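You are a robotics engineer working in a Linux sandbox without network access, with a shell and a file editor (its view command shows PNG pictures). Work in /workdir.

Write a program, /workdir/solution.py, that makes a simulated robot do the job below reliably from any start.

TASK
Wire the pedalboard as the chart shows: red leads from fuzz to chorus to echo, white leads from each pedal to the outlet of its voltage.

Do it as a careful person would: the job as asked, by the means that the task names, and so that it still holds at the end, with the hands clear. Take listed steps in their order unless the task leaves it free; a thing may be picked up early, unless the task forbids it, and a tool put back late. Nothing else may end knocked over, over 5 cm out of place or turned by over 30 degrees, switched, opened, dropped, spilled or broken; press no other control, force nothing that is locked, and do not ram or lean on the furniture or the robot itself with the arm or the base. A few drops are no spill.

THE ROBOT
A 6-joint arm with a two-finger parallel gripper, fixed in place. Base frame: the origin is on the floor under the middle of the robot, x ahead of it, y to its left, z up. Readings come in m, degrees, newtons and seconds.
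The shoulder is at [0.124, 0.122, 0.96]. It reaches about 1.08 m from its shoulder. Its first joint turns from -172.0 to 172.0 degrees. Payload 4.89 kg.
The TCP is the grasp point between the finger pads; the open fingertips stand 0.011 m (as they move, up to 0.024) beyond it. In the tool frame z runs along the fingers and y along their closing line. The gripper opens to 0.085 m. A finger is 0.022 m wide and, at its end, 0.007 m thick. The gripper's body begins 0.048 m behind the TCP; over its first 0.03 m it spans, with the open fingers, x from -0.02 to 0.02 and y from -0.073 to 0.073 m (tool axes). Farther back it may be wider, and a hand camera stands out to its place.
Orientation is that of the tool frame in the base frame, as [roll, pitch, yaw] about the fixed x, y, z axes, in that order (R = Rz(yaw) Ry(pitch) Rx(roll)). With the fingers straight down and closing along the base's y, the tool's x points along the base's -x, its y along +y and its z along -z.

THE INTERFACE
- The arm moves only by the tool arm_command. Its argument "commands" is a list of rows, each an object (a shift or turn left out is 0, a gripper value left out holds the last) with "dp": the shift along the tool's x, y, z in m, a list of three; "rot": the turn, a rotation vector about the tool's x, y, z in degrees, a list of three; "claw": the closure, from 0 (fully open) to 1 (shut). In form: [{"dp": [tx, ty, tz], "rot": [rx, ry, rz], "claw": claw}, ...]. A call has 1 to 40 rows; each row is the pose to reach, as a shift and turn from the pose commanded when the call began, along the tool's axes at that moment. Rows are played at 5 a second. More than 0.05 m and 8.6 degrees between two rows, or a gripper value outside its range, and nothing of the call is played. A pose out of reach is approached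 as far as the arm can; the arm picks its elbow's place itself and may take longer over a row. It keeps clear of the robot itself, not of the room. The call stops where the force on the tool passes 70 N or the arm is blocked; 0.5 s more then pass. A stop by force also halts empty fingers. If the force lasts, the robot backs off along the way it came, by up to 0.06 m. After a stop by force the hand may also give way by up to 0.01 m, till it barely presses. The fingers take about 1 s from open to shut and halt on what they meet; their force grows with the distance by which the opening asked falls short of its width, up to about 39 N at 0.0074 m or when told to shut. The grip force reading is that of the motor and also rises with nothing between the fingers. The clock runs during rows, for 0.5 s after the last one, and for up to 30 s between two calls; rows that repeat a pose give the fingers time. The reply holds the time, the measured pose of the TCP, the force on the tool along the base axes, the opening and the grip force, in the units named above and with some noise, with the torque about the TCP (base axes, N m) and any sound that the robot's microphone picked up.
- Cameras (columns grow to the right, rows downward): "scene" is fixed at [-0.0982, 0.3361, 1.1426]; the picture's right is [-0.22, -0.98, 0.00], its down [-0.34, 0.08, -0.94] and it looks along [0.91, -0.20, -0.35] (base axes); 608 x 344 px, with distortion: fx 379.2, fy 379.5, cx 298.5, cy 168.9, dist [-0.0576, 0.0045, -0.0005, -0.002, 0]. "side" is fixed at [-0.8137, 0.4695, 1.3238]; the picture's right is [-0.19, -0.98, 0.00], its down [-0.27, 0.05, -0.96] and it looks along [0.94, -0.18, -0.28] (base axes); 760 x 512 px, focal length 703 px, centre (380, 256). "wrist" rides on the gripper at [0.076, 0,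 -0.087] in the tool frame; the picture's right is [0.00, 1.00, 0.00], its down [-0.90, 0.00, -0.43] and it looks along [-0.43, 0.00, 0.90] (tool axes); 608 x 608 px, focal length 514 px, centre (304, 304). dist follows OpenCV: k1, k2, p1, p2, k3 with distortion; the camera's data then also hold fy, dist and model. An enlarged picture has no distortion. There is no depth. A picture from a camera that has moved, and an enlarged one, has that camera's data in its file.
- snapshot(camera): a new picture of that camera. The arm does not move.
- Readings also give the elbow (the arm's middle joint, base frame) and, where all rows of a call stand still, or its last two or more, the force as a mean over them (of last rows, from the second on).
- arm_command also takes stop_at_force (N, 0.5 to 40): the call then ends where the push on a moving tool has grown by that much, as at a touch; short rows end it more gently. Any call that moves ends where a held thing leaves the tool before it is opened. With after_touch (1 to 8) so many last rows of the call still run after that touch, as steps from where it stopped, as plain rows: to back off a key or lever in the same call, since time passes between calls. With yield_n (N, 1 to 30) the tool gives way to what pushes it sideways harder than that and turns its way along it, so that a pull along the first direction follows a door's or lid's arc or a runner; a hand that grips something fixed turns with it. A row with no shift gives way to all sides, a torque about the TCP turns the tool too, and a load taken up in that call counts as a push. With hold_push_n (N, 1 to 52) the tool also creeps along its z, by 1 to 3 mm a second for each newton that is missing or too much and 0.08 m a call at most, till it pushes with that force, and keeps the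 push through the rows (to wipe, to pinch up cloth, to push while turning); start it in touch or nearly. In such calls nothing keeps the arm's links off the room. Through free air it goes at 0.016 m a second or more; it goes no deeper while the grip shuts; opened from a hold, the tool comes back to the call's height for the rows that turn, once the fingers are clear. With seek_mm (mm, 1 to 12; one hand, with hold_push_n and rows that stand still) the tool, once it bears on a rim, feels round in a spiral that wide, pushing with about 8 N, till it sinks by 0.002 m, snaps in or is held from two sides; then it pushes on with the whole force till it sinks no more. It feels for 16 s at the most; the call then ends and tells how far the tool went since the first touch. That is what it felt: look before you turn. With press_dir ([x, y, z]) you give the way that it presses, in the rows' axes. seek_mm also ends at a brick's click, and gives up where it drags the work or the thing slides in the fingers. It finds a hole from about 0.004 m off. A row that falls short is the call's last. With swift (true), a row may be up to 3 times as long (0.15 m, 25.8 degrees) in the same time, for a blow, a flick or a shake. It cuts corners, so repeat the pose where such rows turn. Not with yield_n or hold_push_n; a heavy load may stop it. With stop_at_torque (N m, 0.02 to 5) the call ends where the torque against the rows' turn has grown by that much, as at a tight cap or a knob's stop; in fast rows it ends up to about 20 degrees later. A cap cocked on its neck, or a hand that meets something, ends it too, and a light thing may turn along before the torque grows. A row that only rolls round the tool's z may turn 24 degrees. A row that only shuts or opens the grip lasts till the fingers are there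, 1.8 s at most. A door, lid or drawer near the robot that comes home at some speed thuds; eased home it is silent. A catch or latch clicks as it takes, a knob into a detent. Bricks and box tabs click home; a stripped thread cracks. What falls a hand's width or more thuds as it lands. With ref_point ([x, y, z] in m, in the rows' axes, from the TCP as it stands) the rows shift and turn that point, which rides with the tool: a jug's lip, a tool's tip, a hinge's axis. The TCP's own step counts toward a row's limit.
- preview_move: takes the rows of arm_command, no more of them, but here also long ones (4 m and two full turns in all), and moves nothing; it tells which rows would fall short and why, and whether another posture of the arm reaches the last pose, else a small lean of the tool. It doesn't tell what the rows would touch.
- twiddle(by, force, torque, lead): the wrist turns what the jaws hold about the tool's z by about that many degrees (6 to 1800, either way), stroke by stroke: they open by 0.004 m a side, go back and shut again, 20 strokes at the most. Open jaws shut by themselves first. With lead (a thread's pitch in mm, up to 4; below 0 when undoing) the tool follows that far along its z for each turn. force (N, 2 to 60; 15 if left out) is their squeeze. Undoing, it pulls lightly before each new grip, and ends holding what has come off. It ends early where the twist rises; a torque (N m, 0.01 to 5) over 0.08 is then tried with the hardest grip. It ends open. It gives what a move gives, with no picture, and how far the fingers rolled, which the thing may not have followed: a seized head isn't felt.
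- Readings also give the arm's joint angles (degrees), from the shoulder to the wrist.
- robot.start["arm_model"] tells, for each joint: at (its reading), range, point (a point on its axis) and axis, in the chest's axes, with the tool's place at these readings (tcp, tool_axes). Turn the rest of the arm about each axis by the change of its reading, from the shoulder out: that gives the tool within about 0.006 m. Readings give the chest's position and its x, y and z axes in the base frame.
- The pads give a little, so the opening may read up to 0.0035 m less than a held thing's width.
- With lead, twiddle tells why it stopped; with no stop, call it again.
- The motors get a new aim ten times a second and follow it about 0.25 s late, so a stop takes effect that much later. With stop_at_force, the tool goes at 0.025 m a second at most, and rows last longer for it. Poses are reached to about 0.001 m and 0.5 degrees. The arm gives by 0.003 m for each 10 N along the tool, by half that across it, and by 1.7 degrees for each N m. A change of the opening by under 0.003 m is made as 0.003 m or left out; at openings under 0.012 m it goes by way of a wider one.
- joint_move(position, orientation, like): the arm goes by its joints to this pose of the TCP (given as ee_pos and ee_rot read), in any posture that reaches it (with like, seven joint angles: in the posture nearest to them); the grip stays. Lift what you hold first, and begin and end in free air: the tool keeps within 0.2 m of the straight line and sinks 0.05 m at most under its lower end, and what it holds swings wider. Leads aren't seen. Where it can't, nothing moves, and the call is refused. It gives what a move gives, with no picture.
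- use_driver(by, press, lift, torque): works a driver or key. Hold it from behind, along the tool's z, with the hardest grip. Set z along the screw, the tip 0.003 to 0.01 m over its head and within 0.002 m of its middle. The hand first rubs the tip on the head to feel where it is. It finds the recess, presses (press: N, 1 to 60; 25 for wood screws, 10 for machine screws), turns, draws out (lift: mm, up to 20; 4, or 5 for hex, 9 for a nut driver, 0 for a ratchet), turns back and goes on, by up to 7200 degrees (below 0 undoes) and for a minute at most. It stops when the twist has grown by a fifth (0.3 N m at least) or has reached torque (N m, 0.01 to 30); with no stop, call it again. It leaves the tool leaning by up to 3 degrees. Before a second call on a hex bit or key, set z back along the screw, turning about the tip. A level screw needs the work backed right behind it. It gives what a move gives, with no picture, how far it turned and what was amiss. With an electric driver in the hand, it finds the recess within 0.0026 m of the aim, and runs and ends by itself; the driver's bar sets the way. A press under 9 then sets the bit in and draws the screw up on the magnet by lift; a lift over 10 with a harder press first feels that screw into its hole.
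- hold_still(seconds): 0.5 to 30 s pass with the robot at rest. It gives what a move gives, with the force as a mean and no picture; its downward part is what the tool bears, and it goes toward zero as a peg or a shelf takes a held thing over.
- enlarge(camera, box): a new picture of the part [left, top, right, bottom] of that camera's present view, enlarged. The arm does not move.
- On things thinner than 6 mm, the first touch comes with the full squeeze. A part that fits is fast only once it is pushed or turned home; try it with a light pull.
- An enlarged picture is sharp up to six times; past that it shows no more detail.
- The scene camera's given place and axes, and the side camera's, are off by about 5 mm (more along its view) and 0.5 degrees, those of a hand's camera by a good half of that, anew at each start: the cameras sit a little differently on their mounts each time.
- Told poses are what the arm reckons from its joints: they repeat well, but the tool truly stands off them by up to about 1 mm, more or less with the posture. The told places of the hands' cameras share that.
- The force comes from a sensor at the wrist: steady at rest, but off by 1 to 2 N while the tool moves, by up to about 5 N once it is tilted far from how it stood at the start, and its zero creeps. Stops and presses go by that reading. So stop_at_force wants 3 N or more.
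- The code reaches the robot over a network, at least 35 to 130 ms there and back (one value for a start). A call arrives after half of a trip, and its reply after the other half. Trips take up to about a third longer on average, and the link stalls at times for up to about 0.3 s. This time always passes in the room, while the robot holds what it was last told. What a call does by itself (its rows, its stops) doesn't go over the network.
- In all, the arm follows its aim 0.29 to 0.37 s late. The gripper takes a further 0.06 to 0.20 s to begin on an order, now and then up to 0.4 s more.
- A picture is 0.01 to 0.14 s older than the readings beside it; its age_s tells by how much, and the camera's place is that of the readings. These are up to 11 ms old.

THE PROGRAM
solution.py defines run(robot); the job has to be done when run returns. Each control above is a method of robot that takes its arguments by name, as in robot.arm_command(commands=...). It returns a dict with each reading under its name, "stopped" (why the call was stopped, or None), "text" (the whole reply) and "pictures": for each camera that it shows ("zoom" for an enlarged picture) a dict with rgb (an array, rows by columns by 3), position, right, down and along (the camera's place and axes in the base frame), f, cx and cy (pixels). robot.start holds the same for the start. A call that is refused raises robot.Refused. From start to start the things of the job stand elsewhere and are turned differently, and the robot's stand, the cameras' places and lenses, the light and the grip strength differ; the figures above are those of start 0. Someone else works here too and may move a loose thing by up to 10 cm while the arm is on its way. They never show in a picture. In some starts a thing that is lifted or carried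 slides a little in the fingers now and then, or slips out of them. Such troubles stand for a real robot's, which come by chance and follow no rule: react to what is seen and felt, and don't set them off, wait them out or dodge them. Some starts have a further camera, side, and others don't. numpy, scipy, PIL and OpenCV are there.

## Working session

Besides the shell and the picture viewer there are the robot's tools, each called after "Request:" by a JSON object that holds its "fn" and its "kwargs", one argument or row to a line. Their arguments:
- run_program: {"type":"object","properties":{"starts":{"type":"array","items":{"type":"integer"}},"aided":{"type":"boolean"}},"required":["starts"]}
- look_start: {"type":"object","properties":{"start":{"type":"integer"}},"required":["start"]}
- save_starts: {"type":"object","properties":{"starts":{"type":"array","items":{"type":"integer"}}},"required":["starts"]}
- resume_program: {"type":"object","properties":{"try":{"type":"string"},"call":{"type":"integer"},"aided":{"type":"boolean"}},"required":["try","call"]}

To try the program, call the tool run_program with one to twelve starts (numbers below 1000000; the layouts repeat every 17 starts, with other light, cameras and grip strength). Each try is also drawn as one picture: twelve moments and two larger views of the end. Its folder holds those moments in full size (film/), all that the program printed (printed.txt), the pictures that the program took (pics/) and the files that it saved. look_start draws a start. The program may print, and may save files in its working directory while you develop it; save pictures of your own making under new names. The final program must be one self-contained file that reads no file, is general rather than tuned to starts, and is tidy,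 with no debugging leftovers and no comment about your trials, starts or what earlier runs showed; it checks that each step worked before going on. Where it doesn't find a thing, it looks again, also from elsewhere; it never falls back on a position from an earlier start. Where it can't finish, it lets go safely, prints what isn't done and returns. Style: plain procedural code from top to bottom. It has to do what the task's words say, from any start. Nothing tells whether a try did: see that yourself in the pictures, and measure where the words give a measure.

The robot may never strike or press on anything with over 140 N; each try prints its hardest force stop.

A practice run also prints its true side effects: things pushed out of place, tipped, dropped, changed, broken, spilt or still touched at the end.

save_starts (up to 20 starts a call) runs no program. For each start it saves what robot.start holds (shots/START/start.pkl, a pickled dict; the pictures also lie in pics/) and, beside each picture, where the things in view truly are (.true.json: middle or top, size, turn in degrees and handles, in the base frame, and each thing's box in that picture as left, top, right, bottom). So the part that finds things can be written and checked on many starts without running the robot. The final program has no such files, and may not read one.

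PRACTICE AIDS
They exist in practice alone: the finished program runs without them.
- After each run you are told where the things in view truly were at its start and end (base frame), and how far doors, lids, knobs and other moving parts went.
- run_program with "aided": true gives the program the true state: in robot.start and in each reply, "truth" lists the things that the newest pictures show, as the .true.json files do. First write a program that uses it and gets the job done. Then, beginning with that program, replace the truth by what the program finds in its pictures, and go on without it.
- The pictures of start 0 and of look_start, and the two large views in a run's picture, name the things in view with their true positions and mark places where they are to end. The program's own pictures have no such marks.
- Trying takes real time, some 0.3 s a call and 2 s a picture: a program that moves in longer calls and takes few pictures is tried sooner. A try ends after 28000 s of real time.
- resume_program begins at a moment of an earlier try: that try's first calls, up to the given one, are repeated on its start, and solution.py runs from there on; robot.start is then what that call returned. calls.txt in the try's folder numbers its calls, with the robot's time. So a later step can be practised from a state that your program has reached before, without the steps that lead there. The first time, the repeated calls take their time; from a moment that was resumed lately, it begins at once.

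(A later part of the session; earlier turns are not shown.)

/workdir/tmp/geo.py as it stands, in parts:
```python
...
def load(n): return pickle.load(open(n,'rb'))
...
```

View /workdir/tmp/a.png

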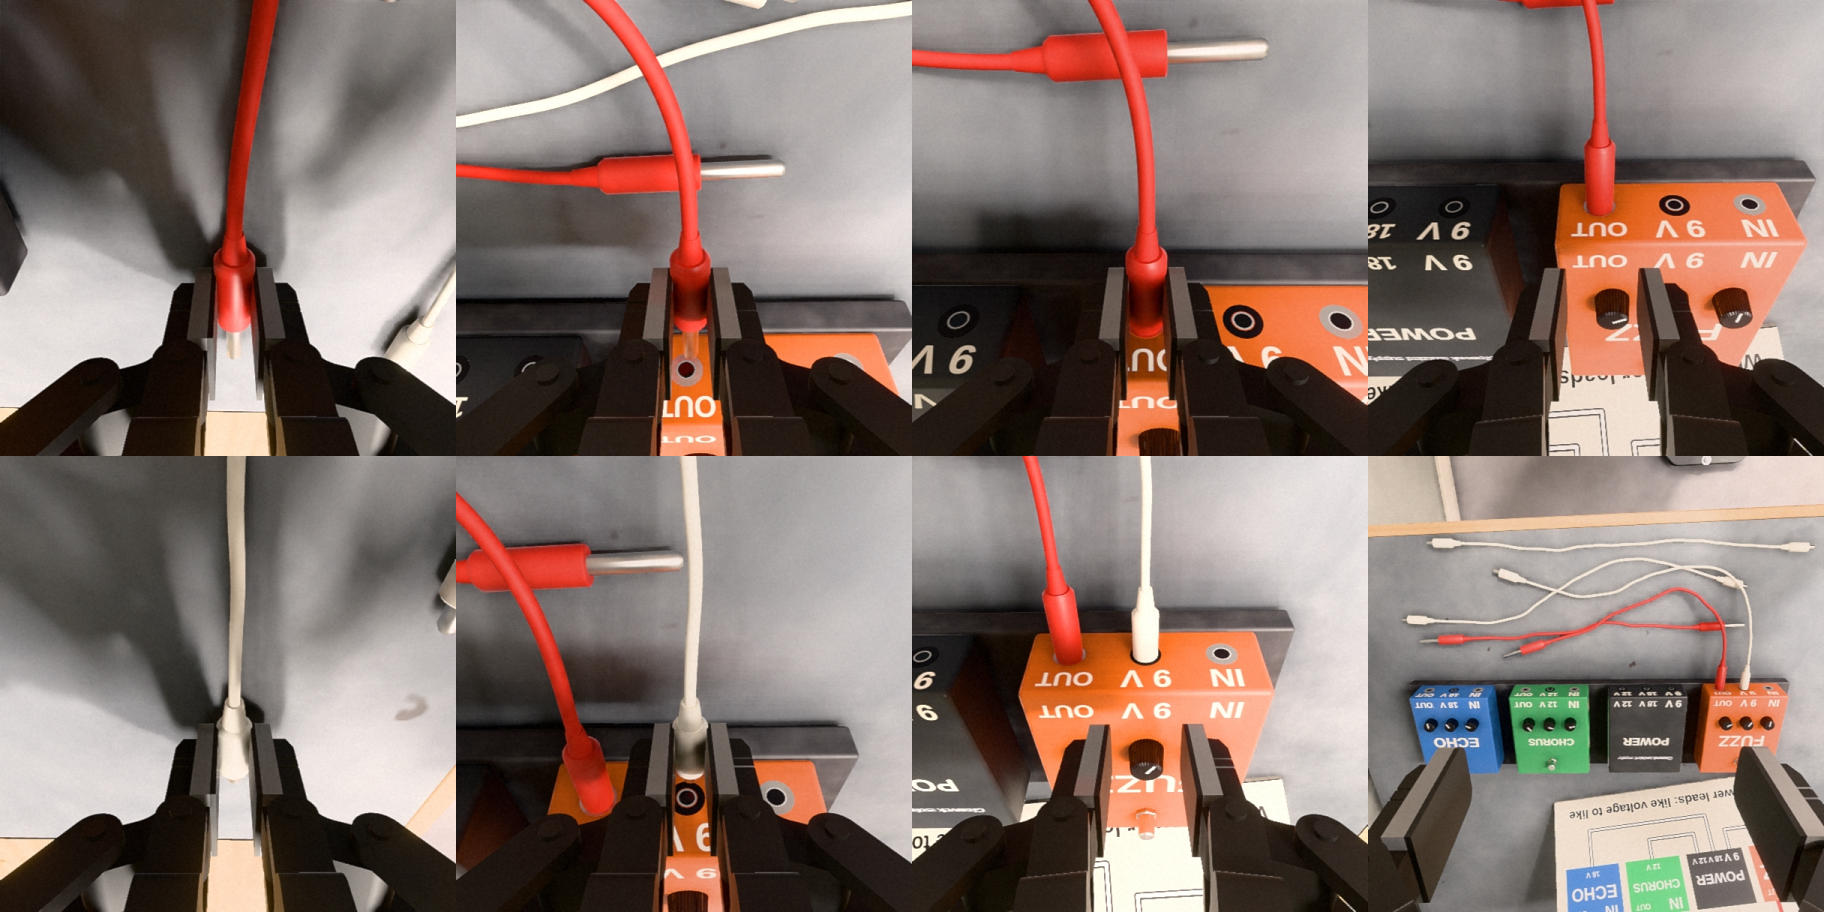

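```bash
cd /workdir; mkdir -p src; cat > src/p1_core.py <<'E'
"""Wire a pedalboard: two red patch leads from pedal to pedal, three white leads to the power supply."""
import itertools
from types import SimpleNamespace as Record

import cv2
import numpy as np
from scipy import ndimage
from scipy.optimize import least_squares
from scipy.spatial.transform import Rotation

UP = np.array([0.0, 0.0, 1.0])
BENCH_HEIGHT = 0.74

# The pedalboard, in its own frame: x along the row of boxes from fuzz to echo, y into the
# boxes from the mouths of the jacks, z up from the bench.
BOXES = {"fuzz": -0.213, "supply": -0.071, "chorus": 0.071, "echo": 0.213}
JACK_PITCH = 0.036
JACK_HEIGHT = 0.040
BOX_TOP = 0.066
JACKS = [(box, k) for box in BOXES for k in (-1, 0, 1)]


# ---------------------------------------------------------------- geometry and pictures

def heading(yaw):
    return np.array([np.cos(np.radians(yaw)), np.sin(np.radians(yaw)), 0.0])


def wrap(angle):
    return (angle + 180.0) % 360.0 - 180.0


def tool_axes(angles):
    """Tool frame for (yaw, pitch, roll): the camera looks toward yaw, pitch leans the fingers that way."""
    yaw, pitch, roll = angles
    return Rotation.from_euler("ZXY", [yaw, roll, -pitch], degrees=True).as_matrix() * [-1, 1, -1]


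def board_axes(board):
    return np.column_stack([heading(board.yaw - 90), heading(board.yaw), UP])


def from_board(board, points):
    return np.asarray(points, float) @ board_axes(board).T + board.origin


def to_board(board, points):
    return (np.asarray(points, float) - board.origin) @ board_axes(board)


def jack_place(jack):
    return np.array([BOXES[jack[0]] + jack[1] * JACK_PITCH, 0.0, JACK_HEIGHT])


def make_view(picture, mount=np.zeros(6)):
    """A picture with its camera; mount is the camera's shift and turn from its told place."""
    axes = np.column_stack([picture["right"], picture["down"], picture["along"]])
    return Record(picture=picture, rgb=np.ascontiguousarray(picture["rgb"]),
                  position=np.asarray(picture["position"]) + axes @ mount[:3],
                  axes=axes @ Rotation.from_rotvec(mount[3:]).as_matrix(),
                  f=picture["f"], centre=np.array([picture["cx"], picture["cy"]]) - 0.5,
                  k1=picture["dist"][0] if "dist" in picture else 0.0)


def project(view, points):
    local = (np.asarray(points, float) - view.position) @ view.axes
    flat = np.clip(local[..., :2] / np.maximum(local[..., 2:], 1e-6), -1.5, 1.5)
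    return view.centre + view.f * flat * (1 + view.k1 * (flat ** 2).sum(-1, keepdims=True))


def sample(image, pixels):
    """The image at these pixel places, 0 outside it."""
    pixels = np.asarray(pixels, np.float32)
    rows = pixels.reshape(-1, pixels.shape[-2], 2)
    values = np.concatenate([cv2.remap(image, rows[i:i + 30000], None, cv2.INTER_LINEAR)
                             for i in range(0, len(rows), 30000)])
    return values.reshape(pixels.shape[:-1] + image.shape[2:])


def plane(origin, first, second, columns, rows):
    return origin + np.asarray(columns)[None, :, None] * first + np.asarray(rows)[:, None, None] * second


def pedal_colours(rgb):
    hue, sat, val = cv2.split(cv2.cvtColor(rgb, cv2.COLOR_RGB2HSV))
    masks = [(hue >= 5) & (hue <= 18) & (sat > 150), (hue >= 55) & (hue <= 88) & (sat > 80),
             (hue >= 98) & (hue <= 118) & (sat > 155)]
    return (np.dstack(masks) & (val > 45)[..., None]).astype(np.float32)


def find_board_roughly(views):
    """The board whose orange, green and blue tops best fit all the views, or None."""
    cell = 0.005
    xs, ys = np.arange(-0.2, 1.4, cell), np.arange(-1.2, 1.2, cell)
    grid = plane(UP * (BENCH_HEIGHT + BOX_TOP - 0.01), np.eye(3)[0], np.eye(3)[1], xs, ys)
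    colour = np.zeros(grid.shape, np.float32)
    for view in views:
        pixels = project(view, grid)
        tops = cv2.GaussianBlur(sample(pedal_colours(view.rgb), pixels), (0, 0), 5)
        colour += tops - 0.6 * cv2.GaussianBlur(tops, (0, 0), 12)
    best = Record(score=0.0)
    for yaw in np.arange(-120.0, 120.0, 1.5):
        fits = []
        for k, box in enumerate(("fuzz", "chorus", "echo")):
            shift = (heading(yaw - 90) * BOXES[box] + heading(yaw) * 0.06)[:2] / cell
            fits.append(cv2.warpAffine(np.ascontiguousarray(colour[..., k]), np.c_[np.eye(2), -shift],
                                       (len(xs), len(ys))))
        score = np.cbrt(np.prod(np.maximum(fits, 0), axis=0))
        row, column = np.unravel_index(score.argmax(), score.shape)
        if score[row, column] > best.score:
            best = Record(score=score[row, column], yaw=yaw, origin=np.array([xs[column], ys[row], BENCH_HEIGHT]))
    return best if best.score > 0.2 else None
E
cat > tmp/t1.py <<'E'
import sys,pickle,time
exec(open('src/p1_core.py').read())
for i in range(17):
    d=pickle.load(open(f'shots/{i}/start.pkl','rb'))
    out=[]
    for cams in (('scene',),('side',),('scene','wrist'),('scene','side','wrist')):
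        t=time.time()
        b=find_board_roughly([make_view(d['pictures'][c]) for c in cams])
        out.append('None' if b is None else f'{b.origin[:2].round(3)} {b.yaw} {b.score:.2f}')
    print(i,' | '.join(out),round(time.time()-t,1))
E
python3 tmp/t1.py
```

```text
0 [0.805 0.295] 42.0 0.53 | [0.8   0.285] 43.5 0.53 | [0.805 0.295] 42.0 0.53 | [0.8  0.29] 42.0 1.05 0.4
1 [0.77 0.3 ] 51.0 0.55 | [0.785 0.345] 54.0 0.55 | [0.76  0.295] 49.5 0.68 | [0.765 0.31 ] 49.5 1.20 0.4
2 [0.615 0.22 ] 43.5 0.56 | [1.   0.36] 55.5 0.55 | [0.575 0.18 ] 43.5 0.81 | [0.575 0.175] 42.0 1.31 0.4
3 [0.795 0.275] 45.0 0.55 | [0.745 0.235] 45.0 0.53 | [0.805 0.22 ] 57.0 0.63 | [0.785 0.235] 57.0 1.13 0.5
4 [0.82 0.3 ] 40.5 0.58 | [0.85 0.29] 40.5 0.54 | [0.79 0.29] 37.5 0.68 | [0.785 0.265] 39.0 1.14 0.5
5 [0.59  0.285] 52.5 0.57 | [0.57  0.275] 51.0 0.59 | [0.59  0.285] 52.5 0.57 | [0.575 0.275] 52.5 1.14 0.4
6 [0.79 0.3 ] 43.5 0.53 | [0.815 0.31 ] 40.5 0.53 | [0.79 0.3 ] 43.5 0.53 | [0.805 0.305] 42.0 1.04 0.4
7 [0.665 0.145] 51.0 0.52 | [0.7   0.175] 43.5 0.58 | [0.64 0.13] 43.5 0.81 | [0.65  0.135] 45.0 1.33 0.4
8 [0.795 0.12 ] 49.5 0.56 | [1.19 0.22] 51.0 0.51 | [0.795 0.12 ] 49.5 0.56 | [0.835 0.125] 43.5 1.02 0.4
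9 [0.745 0.325] 34.5 0.55 | [0.695 0.305] 40.5 0.54 | [0.74 0.32] 37.5 0.69 | [0.74 0.32] 34.5 1.19 0.4
10 [0.74 0.23] 37.5 0.58 | [0.78 0.25] 46.5 0.54 | [0.735 0.22 ] 40.5 0.71 | [0.735 0.225] 40.5 1.23 0.4
11 [0.765 0.32 ] 48.0 0.58 | [0.765 0.325] 49.5 0.55 | [0.765 0.32 ] 48.0 0.58 | [0.765 0.325] 48.0 1.13 0.4
12 [0.655 0.25 ] 49.5 0.57 | [0.645 0.25 ] 49.5 0.60 | [0.66 0.25] 49.5 0.84 | [0.655 0.25 ] 49.5 1.45 0.4
13 [0.765 0.17 ] 46.5 0.62 | [0.775 0.17 ] 46.5 0.56 | [0.765 0.17 ] 46.5 0.78 | [0.77 0.17] 46.5 1.36 0.5
14 [0.74  0.205] 43.5 0.56 | [0.595 0.165] 40.5 0.51 | [0.74  0.205] 43.5 0.56 | [0.71  0.195] 36.0 1.02 0.4
15 [0.795 0.24 ] 40.5 0.55 | [0.745 0.24 ] 43.5 0.61 | [0.795 0.24 ] 40.5 0.55 | [0.765 0.23 ] 43.5 1.09 0.4
16 [0.76 0.34] 42.0 0.54 | [0.685 0.31 ] 37.5 0.51 | [0.715 0.305] 43.5 0.86 | [0.725 0.325] 34.5 1.35 0.4
```

```bash
cd /workdir; cat > src/p2_arm.py <<'E'


# ---------------------------------------------------------------- the arm

class Trouble(Exception):
    """A step did not work out; the caller may look again and retry."""


def arm_pose(model, joints):
    """Place and axes of the tool at these joint angles, and how the joints move it."""
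    turn, shift, axes, points = np.eye(3), np.zeros(3), [], []
    for angle, zero, point, axis in zip(joints, model["at"], model["point"], model["axis"]):
        axes.append(turn @ axis)
        points.append(turn @ point + shift)
        turn = turn @ cv2.Rodrigues(np.radians(angle - zero) * np.array(axis, float))[0]
        shift = points[-1] - turn @ point
    place = turn @ model["tcp"] + shift
    rates = np.vstack([np.cross(axes, place - np.array(points)).T, np.array(axes).T])
    return place + model["chest"], turn @ np.array(model["tool_axes"]).T, rates


def reachable(job, place, angles):
    """Whether the arm takes this pose in its usual posture, well within its joints' ranges."""
    model = job.model
    bearing = np.degrees(np.arctan2(place[1], place[0]))
    joints = np.array([bearing - 15, 15, 0, 100, 115, 90, bearing - 15 - angles[0]], float)
    axes = tool_axes(angles)
    for _ in range(25):
        now, now_axes, rates = arm_pose(model, joints)
        miss = np.r_[place - now, cv2.Rodrigues(axes @ now_axes.T)[0].ravel()]
        if np.linalg.norm(miss) < 1e-3:
            low, high = np.array(model["range"], float).T
            spare = np.array([4, 4, -1, 4, 4, 4, 3])
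            return bool(np.all((joints > low + spare) & (joints < high - spare)) and joints[3] > 16 and 25 < joints[5] < 155)
        step = np.degrees(rates.T @ np.linalg.solve(rates @ rates.T + 1e-4 * np.eye(6), miss))
        joints += step * min(1.0, 25 / np.abs(step).max())
    return False


def note(job, reply):
    job.reply = reply
    job.place = np.array(reply["ee_pos"], float)
    job.axes = Rotation.from_euler("xyz", reply["ee_rot"], degrees=True).as_matrix()
    yaw, roll, pitch = Rotation.from_matrix(job.axes * [-1, 1, -1]).as_euler("ZXY", degrees=True)
    wrist = reply["joint angles"][0] - reply["joint angles"][6]
    job.angles = np.array([wrist + wrap(yaw - wrist), -pitch, roll])
    return reply


def move(job, *poses, step=0.04, opening=None, settle=0, **options):
    """Go through the poses (place, angles) in straight lines. Returns why it stopped early, or None."""
    path, last = [], (job.place, job.angles)
    for place, angles in poses:
        place, angles = np.array(place, float), np.array(angles, float)
        count = int(max(np.linalg.norm(place - last[0]) / step, np.abs(angles - last[1]).sum() / 7.5)) + 1
        path += [(last[0] + (place - last[0]) * k / count, last[1] + (angles - last[1]) * k / count)
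                 for k in range(1, count + 1)]
        last = (place, angles)
    path += [last] * settle
    origin, axes = job.place, job.axes
    for first in range(0, len(path), 36):
        part = path[first:first + 36]
        rows = [{"dp": (axes.T @ (place - origin)).tolist(),
                 "rot": Rotation.from_matrix(axes.T @ tool_axes(angles)).as_rotvec(degrees=True).tolist()}
                for place, angles in part]
        if opening is not None:
            rows = [dict(row, claw=1 - opening / 0.085) for row in rows]
        stopped = note(job, job.robot.arm_command(commands=rows, **options))["stopped"]
        if stopped:
            return stopped
        origin, axes = part[-1][0], tool_axes(part[-1][1])
    return None


def look(job, box=None):
    if box is None:
        return make_view(job.robot.snapshot(camera="wrist")["pictures"]["wrist"], job.mount)
    return make_view(job.robot.enlarge(camera="wrist", box=list(box))["pictures"]["zoom"], job.mount)


def camera_pose(target, distance, yaw, pitch, raised=0.0):
    """Tool pose from which the hand camera sees target, so many degrees above the middle of its picture."""
    axes = tool_axes((yaw, pitch, 0))
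    slant = np.radians(25.5 - raised)
    sight = axes @ [-np.sin(slant), 0, np.cos(slant)]
    return target - distance * sight - axes @ CAMERA_IN_TOOL, np.array([yaw, pitch, 0.0])


def new_job(robot):
    start = robot.start
    job = Record(robot=robot, mount=np.zeros(6), board=None,
                 model=dict(start["arm_model"], chest=np.array(start["chest position"], float)))
    note(job, start)
    return job
E
sed -i 's/^BENCH_HEIGHT = 0.74/BENCH_HEIGHT = 0.74\nCAMERA_IN_TOOL = np.array([0.076, 0.0, -0.087])/' src/p1_core.py
cat > tmp/t2.py <<'E'
import sys,pickle,time
exec(open('src/p1_core.py').read());exec(open('src/p2_arm.py').read())
d=pickle.load(open(f'shots/2/start.pkl','rb'))
job=new_job(Record(start=d))
print(job.angles,job.place)
for q,e in (([20.3, 14.0, 0.0, 127.9, 132.6, 72.3, -118.2],'[0.3687, 0.3354, 0.82] [179.9, 20.0, -43.0]'),([-26.6, 30.1, 0.0, 114.0, 155.7, 62.1, -66.7],'[0.6932, -0.0401, 0.8208] [-179.7, 30.0, -137.0]')):
    p,R,_=arm_pose(job.model,q);print(p.round(4),Rotation.from_matrix(R).as_euler('xyz',degrees=True).round(1),e)
print(Rotation.from_matrix(tool_axes((137,20,0))).as_euler('xyz',degrees=True))
t=time.time()
for pitch in (0,10,20,30):
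  for yaw in (-45,45,135):
    print(pitch,yaw,[round(x,2) for x in np.arange(0.2,1.15,0.01) if reachable(job,np.array([x,0,0.766]),(yaw,pitch,0))!=reachable(job,np.array([x+0.01,0,0.766]),(yaw,pitch,0))])
print((time.time()-t)/12/190)
E
python3 tmp/t2.py | sed 's/np.float64//g'
```

```text
[-5.32907052e-15  7.06225008e-31  0.00000000e+00] [0.5576 0.0552 1.0086]
[0.3689 0.3357 0.8203] [180.   19.9 -43. ] [0.3687, 0.3354, 0.82] [179.9, 20.0, -43.0]
[ 0.693  -0.0403  0.8208] [-179.8   30.  -137. ] [0.6932, -0.0401, 0.8208] [-179.7, 30.0, -137.0]
[180.  20. -43.]
0 -45 [(0.33), (0.97)]
0 45 [(0.33), (0.97)]
0 135 [(0.33), (0.97)]
10 -45 [(0.36), (1.0)]
10 45 [(0.36), (1.0)]
10 135 [(0.29), (0.94)]
20 -45 [(0.38), (1.03)]
20 45 [(0.38), (1.03)]
20 135 [(0.3), (0.91)]
30 -45 [(0.4), (1.05)]
30 45 [(0.41), (1.05)]
30 135 [(0.32), (0.87)]
0.0013693357768811679
```

```bash
cd /workdir; cat > tmp/collect.py <<'E'

import pickle, time
def run(robot):
    job = new_job(robot)
    data = {'start': {c: dict(p) for c, p in robot.start['pictures'].items()}, 'truth': robot.start['truth']}
    fixed = [make_view(p) for c, p in robot.start['pictures'].items() if c != 'side']
    b = find_board_roughly(fixed)
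    print(b)
    pose = camera_pose(from_board(b, [0, -0.10, 0]), 0.66, b.yaw, -3, 6)
    print(pose, reachable(job, *pose))
    move(job, pose, opening=0.085, settle=2)
    v = look(job); data['over'] = dict(v.picture)
    b = find_board_roughly([v]); print(b)
    pose = camera_pose(from_board(b, [0, -0.14, 0]), 0.66, b.yaw, -3, 10)
    print(pose, reachable(job, *pose))
    move(job, pose, settle=2)
    data['zoom'] = [dict(look(job, box).picture) for box in ((0, 64, 304, 368), (304, 64, 608, 368))]
    data['faces'] = []
    for box, turn, pitch in (('fuzz', -25, 22), ('supply', 25, 10), ('chorus', -25, 28), ('echo', 25, 22)):
        pose = camera_pose(from_board(b, jack_place((box, 0))), 0.26, b.yaw + turn, pitch, 0)
        print(box, reachable(job, *pose), to_board(b, pose[0]).round(3))
        if reachable(job, *pose):
            move(job, pose, settle=2)
            data['faces'].append(dict(look(job).picture))
    data['plugs'] = []
    T = robot.start['truth']
    for i, t in enumerate(T):
        if 'lead' in t['name'] and i % 2 == 0:
            for k in (1, 2):
                if i + k >= len(T) or 'plug' not in T[i + k]['name']: continue
                c = np.array(T[i + k]['centre']); side = np.sign(to_board(b, c)[0])
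                for pitch in (5, 20):
                    ang = np.array([b.yaw - 90 * side, pitch, 0])
                    p = c + UP * 0.09 - 0.02 * tool_axes(ang)[:, 2]
                    if reachable(job, p, ang) and k == 1 + (i // 3) % 2 or (i == 6 and reachable(job, p, ang)):
                        move(job, (job.place * [1, 1, 0] + UP * 0.9, job.angles), (p * [1, 1, 0] + UP * 0.9, ang), (p, ang), opening=0.03, settle=2)
                        e0 = job.place - p
                        data['plugs'].append((T[i + k], dict(look(job).picture), job.place, job.angles))
                        errs = [e0]
                        for _ in range(2):
                            move(job, (p, ang)); errs.append(job.place - p)
                        print('err mm', [(e * 1000).round(1).tolist() for e in errs], (job.angles - ang).round(1))
                        break
    pickle.dump(data, open('data.pkl', 'wb'))
E
cat src/p1_core.py src/p2_arm.py tmp/collect.py > solution.py
```

```text
(no output)
```

Request:
{"fn": "run_program", "kwargs": {
  "starts": [0,1,9],
  "aided": true
}}

```text
start 0: the program ran to its end; ended at 45 s after 29 calls; force stops 0; side effects: none; picture: runs/006_start0/film.png
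truly, at the start (base frame, m): patch lead middle [0.753, 0.2, 0.743]; patch plug middle [0.606, 0.337, 0.746], turned 49.0 degrees; patch plug middle [0.9, 0.063, 0.746], turned 49.0 degrees; patch lead middle [0.801, 0.083, 0.743]; patch plug middle [0.66, 0.225, 0.746], turned 47.0 degrees; patch plug middle [0.943, -0.06, 0.746], turned 47.0 degrees; power lead middle [0.649, 0.19, 0.742]; power plug middle [0.473, 0.347, 0.746], turned -132.0 degrees; power plug middle [0.825, 0.033, 0.746], turned -132.0 degrees; power lead middle [0.738, 0.045, 0.742]; power plug middle [0.569, 0.209, 0.746], turned -134.0 degrees; power plug middle [0.907, -0.12, 0.746], turned -134.0 degrees; power lead middle [0.579, 0.165, 0.742]; power plug middle [0.4, 0.319, 0.746], turned -131.0 degrees; power plug middle [0.758, 0.012, 0.746], turned -131.0 degrees
truly, at the end (base frame, m): patch lead middle [0.753, 0.2, 0.743]; patch plug middle [0.606, 0.337, 0.746], turned 49.0 degrees; patch plug middle [0.9, 0.063, 0.746], turned 49.0 degrees; patch lead middle [0.801, 0.083, 0.743]; patch plug middle [0.66, 0.225, 0.746], turned 47.0 degrees; patch plug middle [0.943, -0.06, 0.746], turned 47.0 degrees; power lead middle [0.649, 0.19, 0.742]; power plug middle [0.473, 0.347, 0.746], turned -132.0 degrees; power plug middle [0.825, 0.033, 0.746], turned -132.0 degrees; power lead middle [0.738, 0.045, 0.742]; power plug middle [0.569, 0.209, 0.746], turned -134.0 degrees; power plug middle [0.907, -0.12, 0.746], turned -134.0 degrees; power lead middle [0.579, 0.165, 0.742]; power plug middle [0.4, 0.319, 0.746], turned -131.0 degrees; power plug middle [0.758, 0.012, 0.746], turned -131.0 degrees; pedalboard middle [0.839, 0.292, 0.781], turned -48.0 degrees
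namespace(score=np.float32(0.5262713), yaw=np.float64(42.0), origin=array([0.805, 0.295, 0.74 ]))
(array([0.64440082, 0.15039585, 1.28196272]), array([42., -3.,  0.])) True
namespace(score=np.float32(0.5410477), yaw=np.float64(43.5), origin=array([0.805, 0.28 , 0.74 ]))
(array([0.65157786, 0.13440782, 1.29349706]), array([43.5, -3. ,  0. ])) True
fuzz True [-0.25  -0.08   0.163]
supply True [-0.045 -0.055  0.179]
chorus True [ 0.028 -0.092  0.154]
echo True [ 0.25  -0.08   0.163]
err mm [[0.4, 0.6, 0.1], [0.3, 0.6, 0.1], [0.1, -0.4, 0.4]] [-0.   0.  -0.1]
err mm [[-0.2, 0.7, 0.6], [0.3, -0.7, -0.4], [-0.5, 0.9, 0.6]] [-0.1 -0.2  0.2]
err mm [[0.3, 0.2, -1.4], [0.5, 0.1, -0.4], [0.1, -0.9, 0.6]] [ 0.1 -0.2 -0. ]
err mm [[1.0, 2.3, -3.0], [-0.1, -0.5, 0.1], [0.3, 0.5, 0.4]] [ 0.2 -0.2  0.1]

start 1: the program ran to its end; ended at 46 s after 29 calls; force stops 0; side effects: none; picture: runs/006_start1/film.png
truly, at the start (base frame, m): patch lead middle [0.767, 0.243, 0.743]; patch plug middle [0.624, 0.385, 0.746], turned 48.0 degrees; patch plug middle [0.909, 0.101, 0.746], turned 47.0 degrees; patch lead middle [0.773, 0.186, 0.743]; patch plug middle [0.631, 0.328, 0.746], turned 48.0 degrees; patch plug middle [0.915, 0.044, 0.746], turned 47.0 degrees; power lead middle [0.75, 0.113, 0.744]; power plug middle [0.609, 0.302, 0.746], turned -136.0 degrees; power plug middle [0.885, -0.079, 0.746], turned 36.0 degrees; power lead middle [0.745, 0.132, 0.743]; power plug middle [0.569, 0.285, 0.746], turned -137.0 degrees; power plug middle [0.915, -0.027, 0.746], turned -136.0 degrees; power lead middle [0.66, 0.206, 0.742]; power plug middle [0.509, 0.386, 0.746], turned -143.0 degrees; power plug middle [0.809, 0.023, 0.746], turned -148.0 degrees
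truly, at the end (base frame, m): patch lead middle [0.767, 0.243, 0.743]; patch plug middle [0.624, 0.385, 0.746], turned 48.0 degrees; patch plug middle [0.909, 0.101, 0.746], turned 47.0 degrees; patch lead middle [0.773, 0.186, 0.743]; patch plug middle [0.631, 0.328, 0.746], turned 48.0 degrees; patch plug middle [0.915, 0.044, 0.746], turned 47.0 degrees; power lead middle [0.75, 0.113, 0.744]; power plug middle [0.609, 0.302, 0.746], turned -136.0 degrees; power plug middle [0.885, -0.079, 0.746], turned 36.0 degrees; power lead middle [0.745, 0.132, 0.743]; power plug middle [0.569, 0.285, 0.746], turned -137.0 degrees; power plug middle [0.915, -0.027, 0.746], turned -136.0 degrees; power lead middle [0.66, 0.206, 0.742]; power plug middle [0.509, 0.386, 0.746], turned -143.0 degrees; power plug middle [0.809, 0.023, 0.746], turned -148.0 degrees; pedalboard middle [0.851, 0.348, 0.781], turned -40.0 degrees
namespace(score=np.float32(0.6843904), yaw=np.float64(49.5), origin=array([0.76 , 0.295, 0.74 ]))
(array([0.6196494 , 0.13067056, 1.28196272]), array([49.5, -3. ,  0. ])) True
namespace(score=np.float32(0.44575945), yaw=np.float64(46.5), origin=array([0.785, 0.28 , 0.74 ]))
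(array([0.63940782, 0.12657786, 1.29349706]), array([46.5, -3. ,  0. ])) True
fuzz True [-0.25  -0.08   0.163]
supply True [-0.045 -0.055  0.179]
chorus True [ 0.028 -0.092  0.154]
echo True [ 0.25  -0.08   0.163]
err mm [[-0.8, -0.8, -0.8], [0.2, -0.3, 0.5], [0.1, -0.1, -0.7]] [-0.  -0.1 -0.3]
err mm [[-0.2, -0.2, 0.4], [-0.3, -0.4, 0.4], [0.0, 1.0, -0.6]] [ 0.  -0.2  0.2]
err mm [[1.4, 0.2, -1.9], [-0.0, 0.2, 0.3], [0.2, -0.4, 0.3]] [-0.   0.2 -0.1]
err mm [[-1.3, -0.6, -0.1], [-0.2, 0.4, -0.0], [0.7, -0.8, 0.2]] [ 0.1 -0.3 -0.2]

start 9: the program ran to its end; ended at 45 s after 29 calls; force stops 0; side effects: none; picture: runs/006_start9/film.png
truly, at the start (base frame, m): patch lead middle [0.736, 0.277, 0.744]; patch plug middle [0.589, 0.414, 0.746], turned -135.0 degrees; patch plug middle [0.883, 0.14, 0.746], turned 48.0 degrees; patch lead middle [0.82, 0.169, 0.744]; patch plug middle [0.665, 0.297, 0.746], turned -130.0 degrees; patch plug middle [0.97, 0.036, 0.746], turned 49.0 degrees; power lead middle [0.713, 0.211, 0.742]; power plug middle [0.544, 0.375, 0.746], turned -134.0 degrees; power plug middle [0.882, 0.047, 0.746], turned -134.0 degrees; power lead middle [0.835, 0.148, 0.742]; power plug middle [0.707, 0.346, 0.746], turned -145.0 degrees; power plug middle [0.959, -0.053, 0.746], turned -148.0 degrees; power lead middle [0.668, 0.142, 0.742]; power plug middle [0.492, 0.298, 0.746], turned -132.0 degrees; power plug middle [0.844, -0.015, 0.746], turned -132.0 degrees
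truly, at the end (base frame, m): patch lead middle [0.736, 0.277, 0.744]; patch plug middle [0.589, 0.414, 0.746], turned -135.0 degrees; patch plug middle [0.883, 0.14, 0.746], turned 48.0 degrees; patch lead middle [0.82, 0.169, 0.744]; patch plug middle [0.665, 0.297, 0.746], turned -130.0 degrees; patch plug middle [0.97, 0.036, 0.746], turned 49.0 degrees; power lead middle [0.713, 0.211, 0.742]; power plug middle [0.544, 0.375, 0.746], turned -134.0 degrees; power plug middle [0.882, 0.047, 0.746], turned -134.0 degrees; power lead middle [0.835, 0.148, 0.742]; power plug middle [0.707, 0.346, 0.746], turned -145.0 degrees; power plug middle [0.959, -0.053, 0.746], turned -148.0 degrees; power lead middle [0.668, 0.142, 0.742]; power plug middle [0.492, 0.298, 0.746], turned -132.0 degrees; power plug middle [0.844, -0.015, 0.746], turned -132.0 degrees; pedalboard middle [0.858, 0.369, 0.781], turned -47.0 degrees
namespace(score=np.float32(0.69250137), yaw=np.float64(37.5), origin=array([0.74, 0.32, 0.74]))
(array([0.56855038, 0.18844208, 1.28196272]), array([37.5, -3. ,  0. ])) True
namespace(score=np.float32(0.52159154), yaw=np.float64(43.5), origin=array([0.825, 0.36 , 0.74 ]))
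(array([0.67157786, 0.21440782, 1.29349706]), array([43.5, -3. ,  0. ])) True
fuzz True [-0.25  -0.08   0.163]
supply True [-0.045 -0.055  0.179]
chorus True [ 0.028 -0.092  0.154]
echo True [ 0.25  -0.08   0.163]
err mm [[0.9, -0.1, -0.4], [0.1, 0.2, 0.8], [-0.2, 0.3, -0.2]] [-0.  -0.3 -0.2]
err mm [[-0.1, -0.4, -0.0], [-0.1, 0.6, -0.0], [0.1, -0.1, -0.3]] [-0.1  0.1  0.5]
err mm [[0.4, 0.2, 0.6], [0.4, 0.3, 0.7], [-0.4, -0.3, -0.2]] [ 0.2  0.1 -0.2]
err mm [[-0.2, -0.3, -1.2], [-0.3, 0.2, -0.0], [0.2, -0.1, -0.0]] [-0.1 -0.2 -0.3]
```

```bash
cd /workdir; ls runs; cat runs/*_start9/printed.txt
```

```text
002_start4
003_start2
004_start2
005_start2
006_start0
006_start1
006_start9
namespace(score=np.float32(0.69250137), yaw=np.float64(37.5), origin=array([0.74, 0.32, 0.74]))
(array([0.56855038, 0.18844208, 1.28196272]), array([37.5, -3. ,  0. ])) True
namespace(score=np.float32(0.52159154), yaw=np.float64(43.5), origin=array([0.825, 0.36 , 0.74 ]))
(array([0.67157786, 0.21440782, 1.29349706]), array([43.5, -3. ,  0. ])) True
fuzz True [-0.25  -0.08   0.163]
supply True [-0.045 -0.055  0.179]
chorus True [ 0.028 -0.092  0.154]
echo True [ 0.25  -0.08   0.163]
err mm [[0.9, -0.1, -0.4], [0.1, 0.2, 0.8], [-0.2, 0.3, -0.2]] [-0.  -0.3 -0.2]
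err mm [[-0.1, -0.4, -0.0], [-0.1, 0.6, -0.0], [0.1, -0.1, -0.3]] [-0.1  0.1  0.5]
err mm [[0.4, 0.2, 0.6], [0.4, 0.3, 0.7], [-0.4, -0.3, -0.2]] [ 0.2  0.1 -0.2]
err mm [[-0.2, -0.3, -1.2], [-0.3, 0.2, -0.0], [0.2, -0.1, -0.0]] [-0.1 -0.2 -0.3]
```

```bash
cd /workdir; cat > tmp/show.py <<'E'
import pickle,sys,cv2,numpy as np
rows=[]
for r in sys.argv[1:]:
    d=pickle.load(open(f'runs/{r}/data.pkl','rb'))
    ims=[p['rgb'] for p in d['zoom']+d['faces'][:2]]+[p[1]['rgb'] for p in d['plugs'][-2:]]
    rows.append(np.hstack([cv2.resize(i,(330,330),interpolation=cv2.INTER_AREA) for i in ims]))
cv2.imwrite('tmp/a.png',np.vstack(rows)[:,:,::-1])
E
python3 tmp/show.py 006_start0 006_start1 006_start9
```

```text
(no output)
```

View /workdir/tmp/a.png

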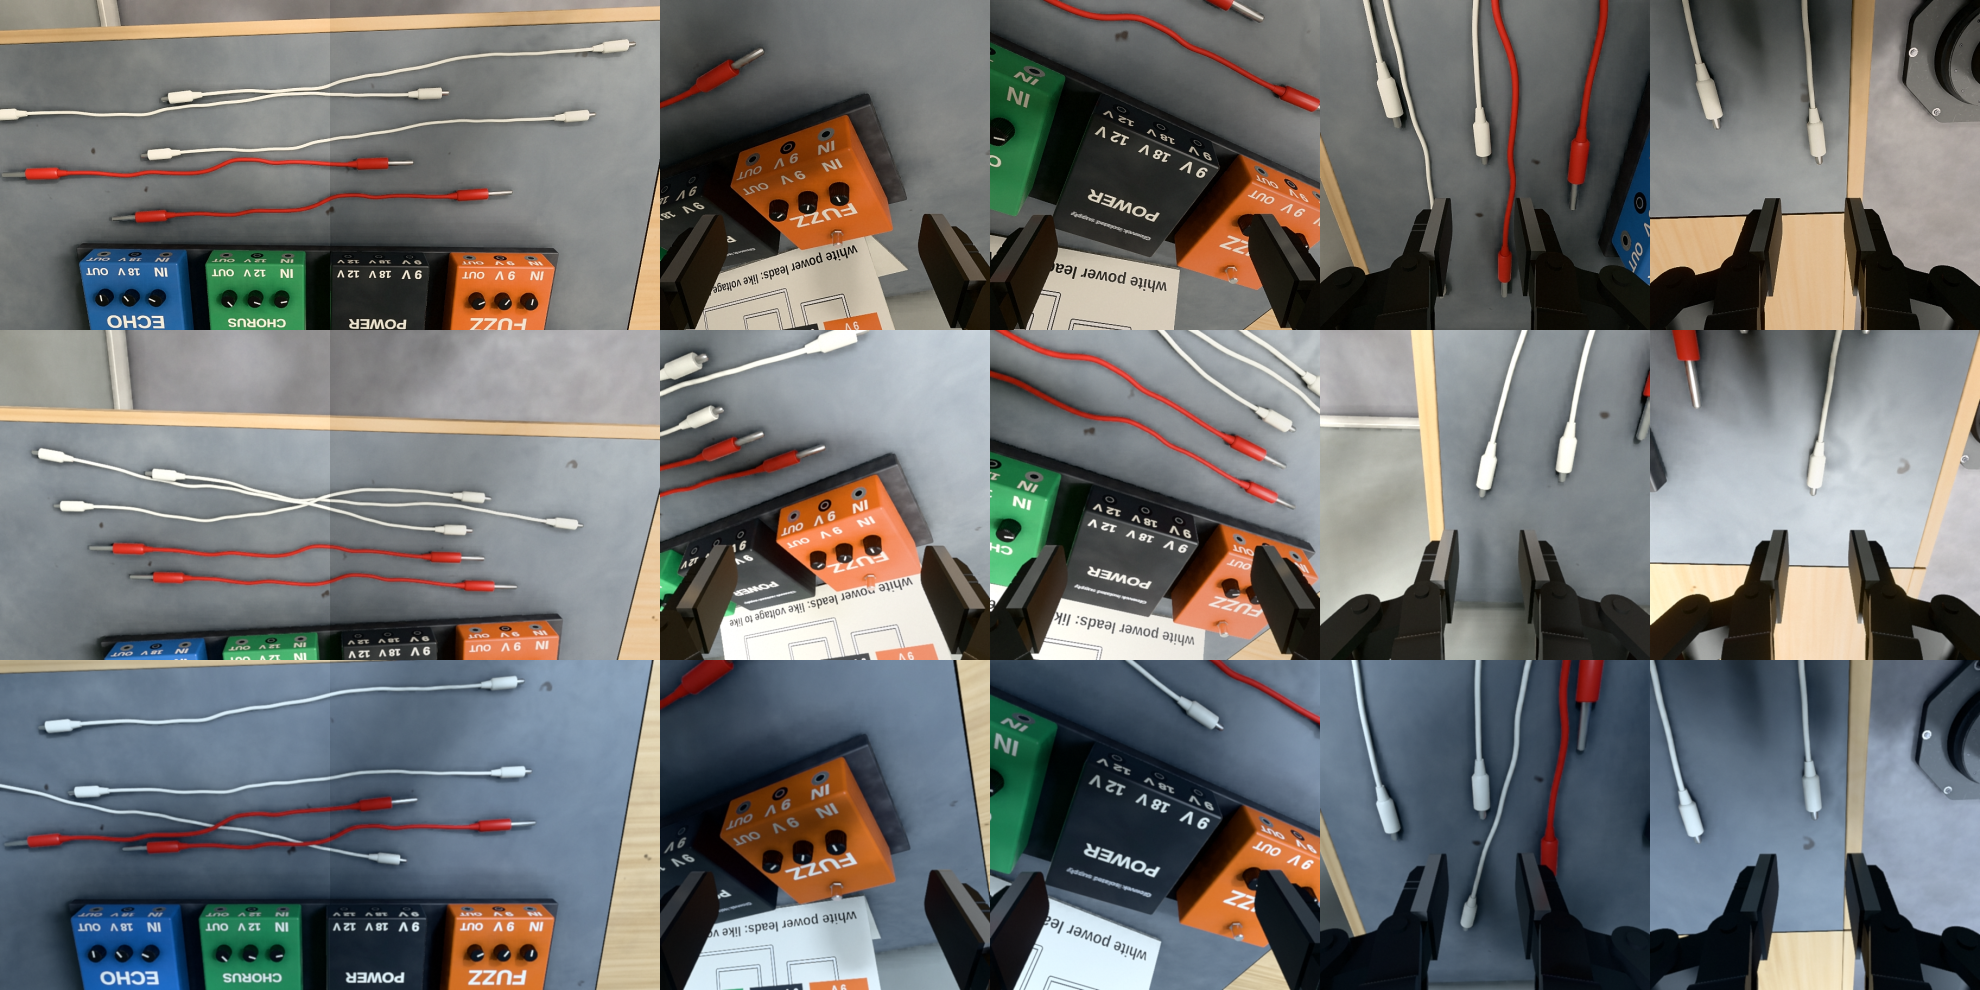

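```bash
cd /workdir; cat > tmp/t3.py <<'E'
import sys,pickle,time
exec(open('src/p1_core.py').read())
L=lambda n: make_view(pickle.load(open(f'runs/004_start2/{n}.pkl','rb'))['pic'])
def ray(v,x,y):
    d=v.axes@np.r_[(np.array([x,y])-v.centre)/v.f,1];return d/np.linalg.norm(d)
b=Record(yaw=42.8,origin=np.array([0.673,0.215,0.74])-0.0745*heading(42.8))
ims=[]
for n,u in (('face1',-0.071),('face2',0.071)):
    v=L(n);A=board_axes(b)
    g=plane(b.origin,A[:,0],UP,np.arange(u-0.08,u+0.08,0.0002),np.arange(0.09,-0.005,-0.0002))
    im=sample(v.rgb,project(v,g));im=(255*(im/255.)**0.6).astype(np.uint8)
    for k in range(0,800,50): cv2.line(im,(k,0),(k,15),(255,255,0));cv2.line(im,(0,k),(15,k),(255,255,0))
    ims.append(im)
top=np.hstack(ims);ims=[]
for n,z in (('chart',0.066),('over',0.066)):
    v=L(n)
    g=plane(b.origin+z*UP,A[:,0],A[:,1],np.arange(-0.16,0.16,0.0004),np.arange(0.16,-0.03,-0.0004))
    im=sample(v.rgb,project(v,g));im=(255*(im/255.)**0.6).astype(np.uint8)
    for k in range(0,800,25): cv2.line(im,(k,0),(k,15),(255,255,0));cv2.line(im,(0,k),(15,k),(255,255,0))
    ims.append(im[:,:800])
cv2.imwrite('tmp/a.png',np.vstack([top[:,:1600],np.hstack(ims)])[:,:,::-1])
E
python3 tmp/t3.py
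```

```text
(no output)
```

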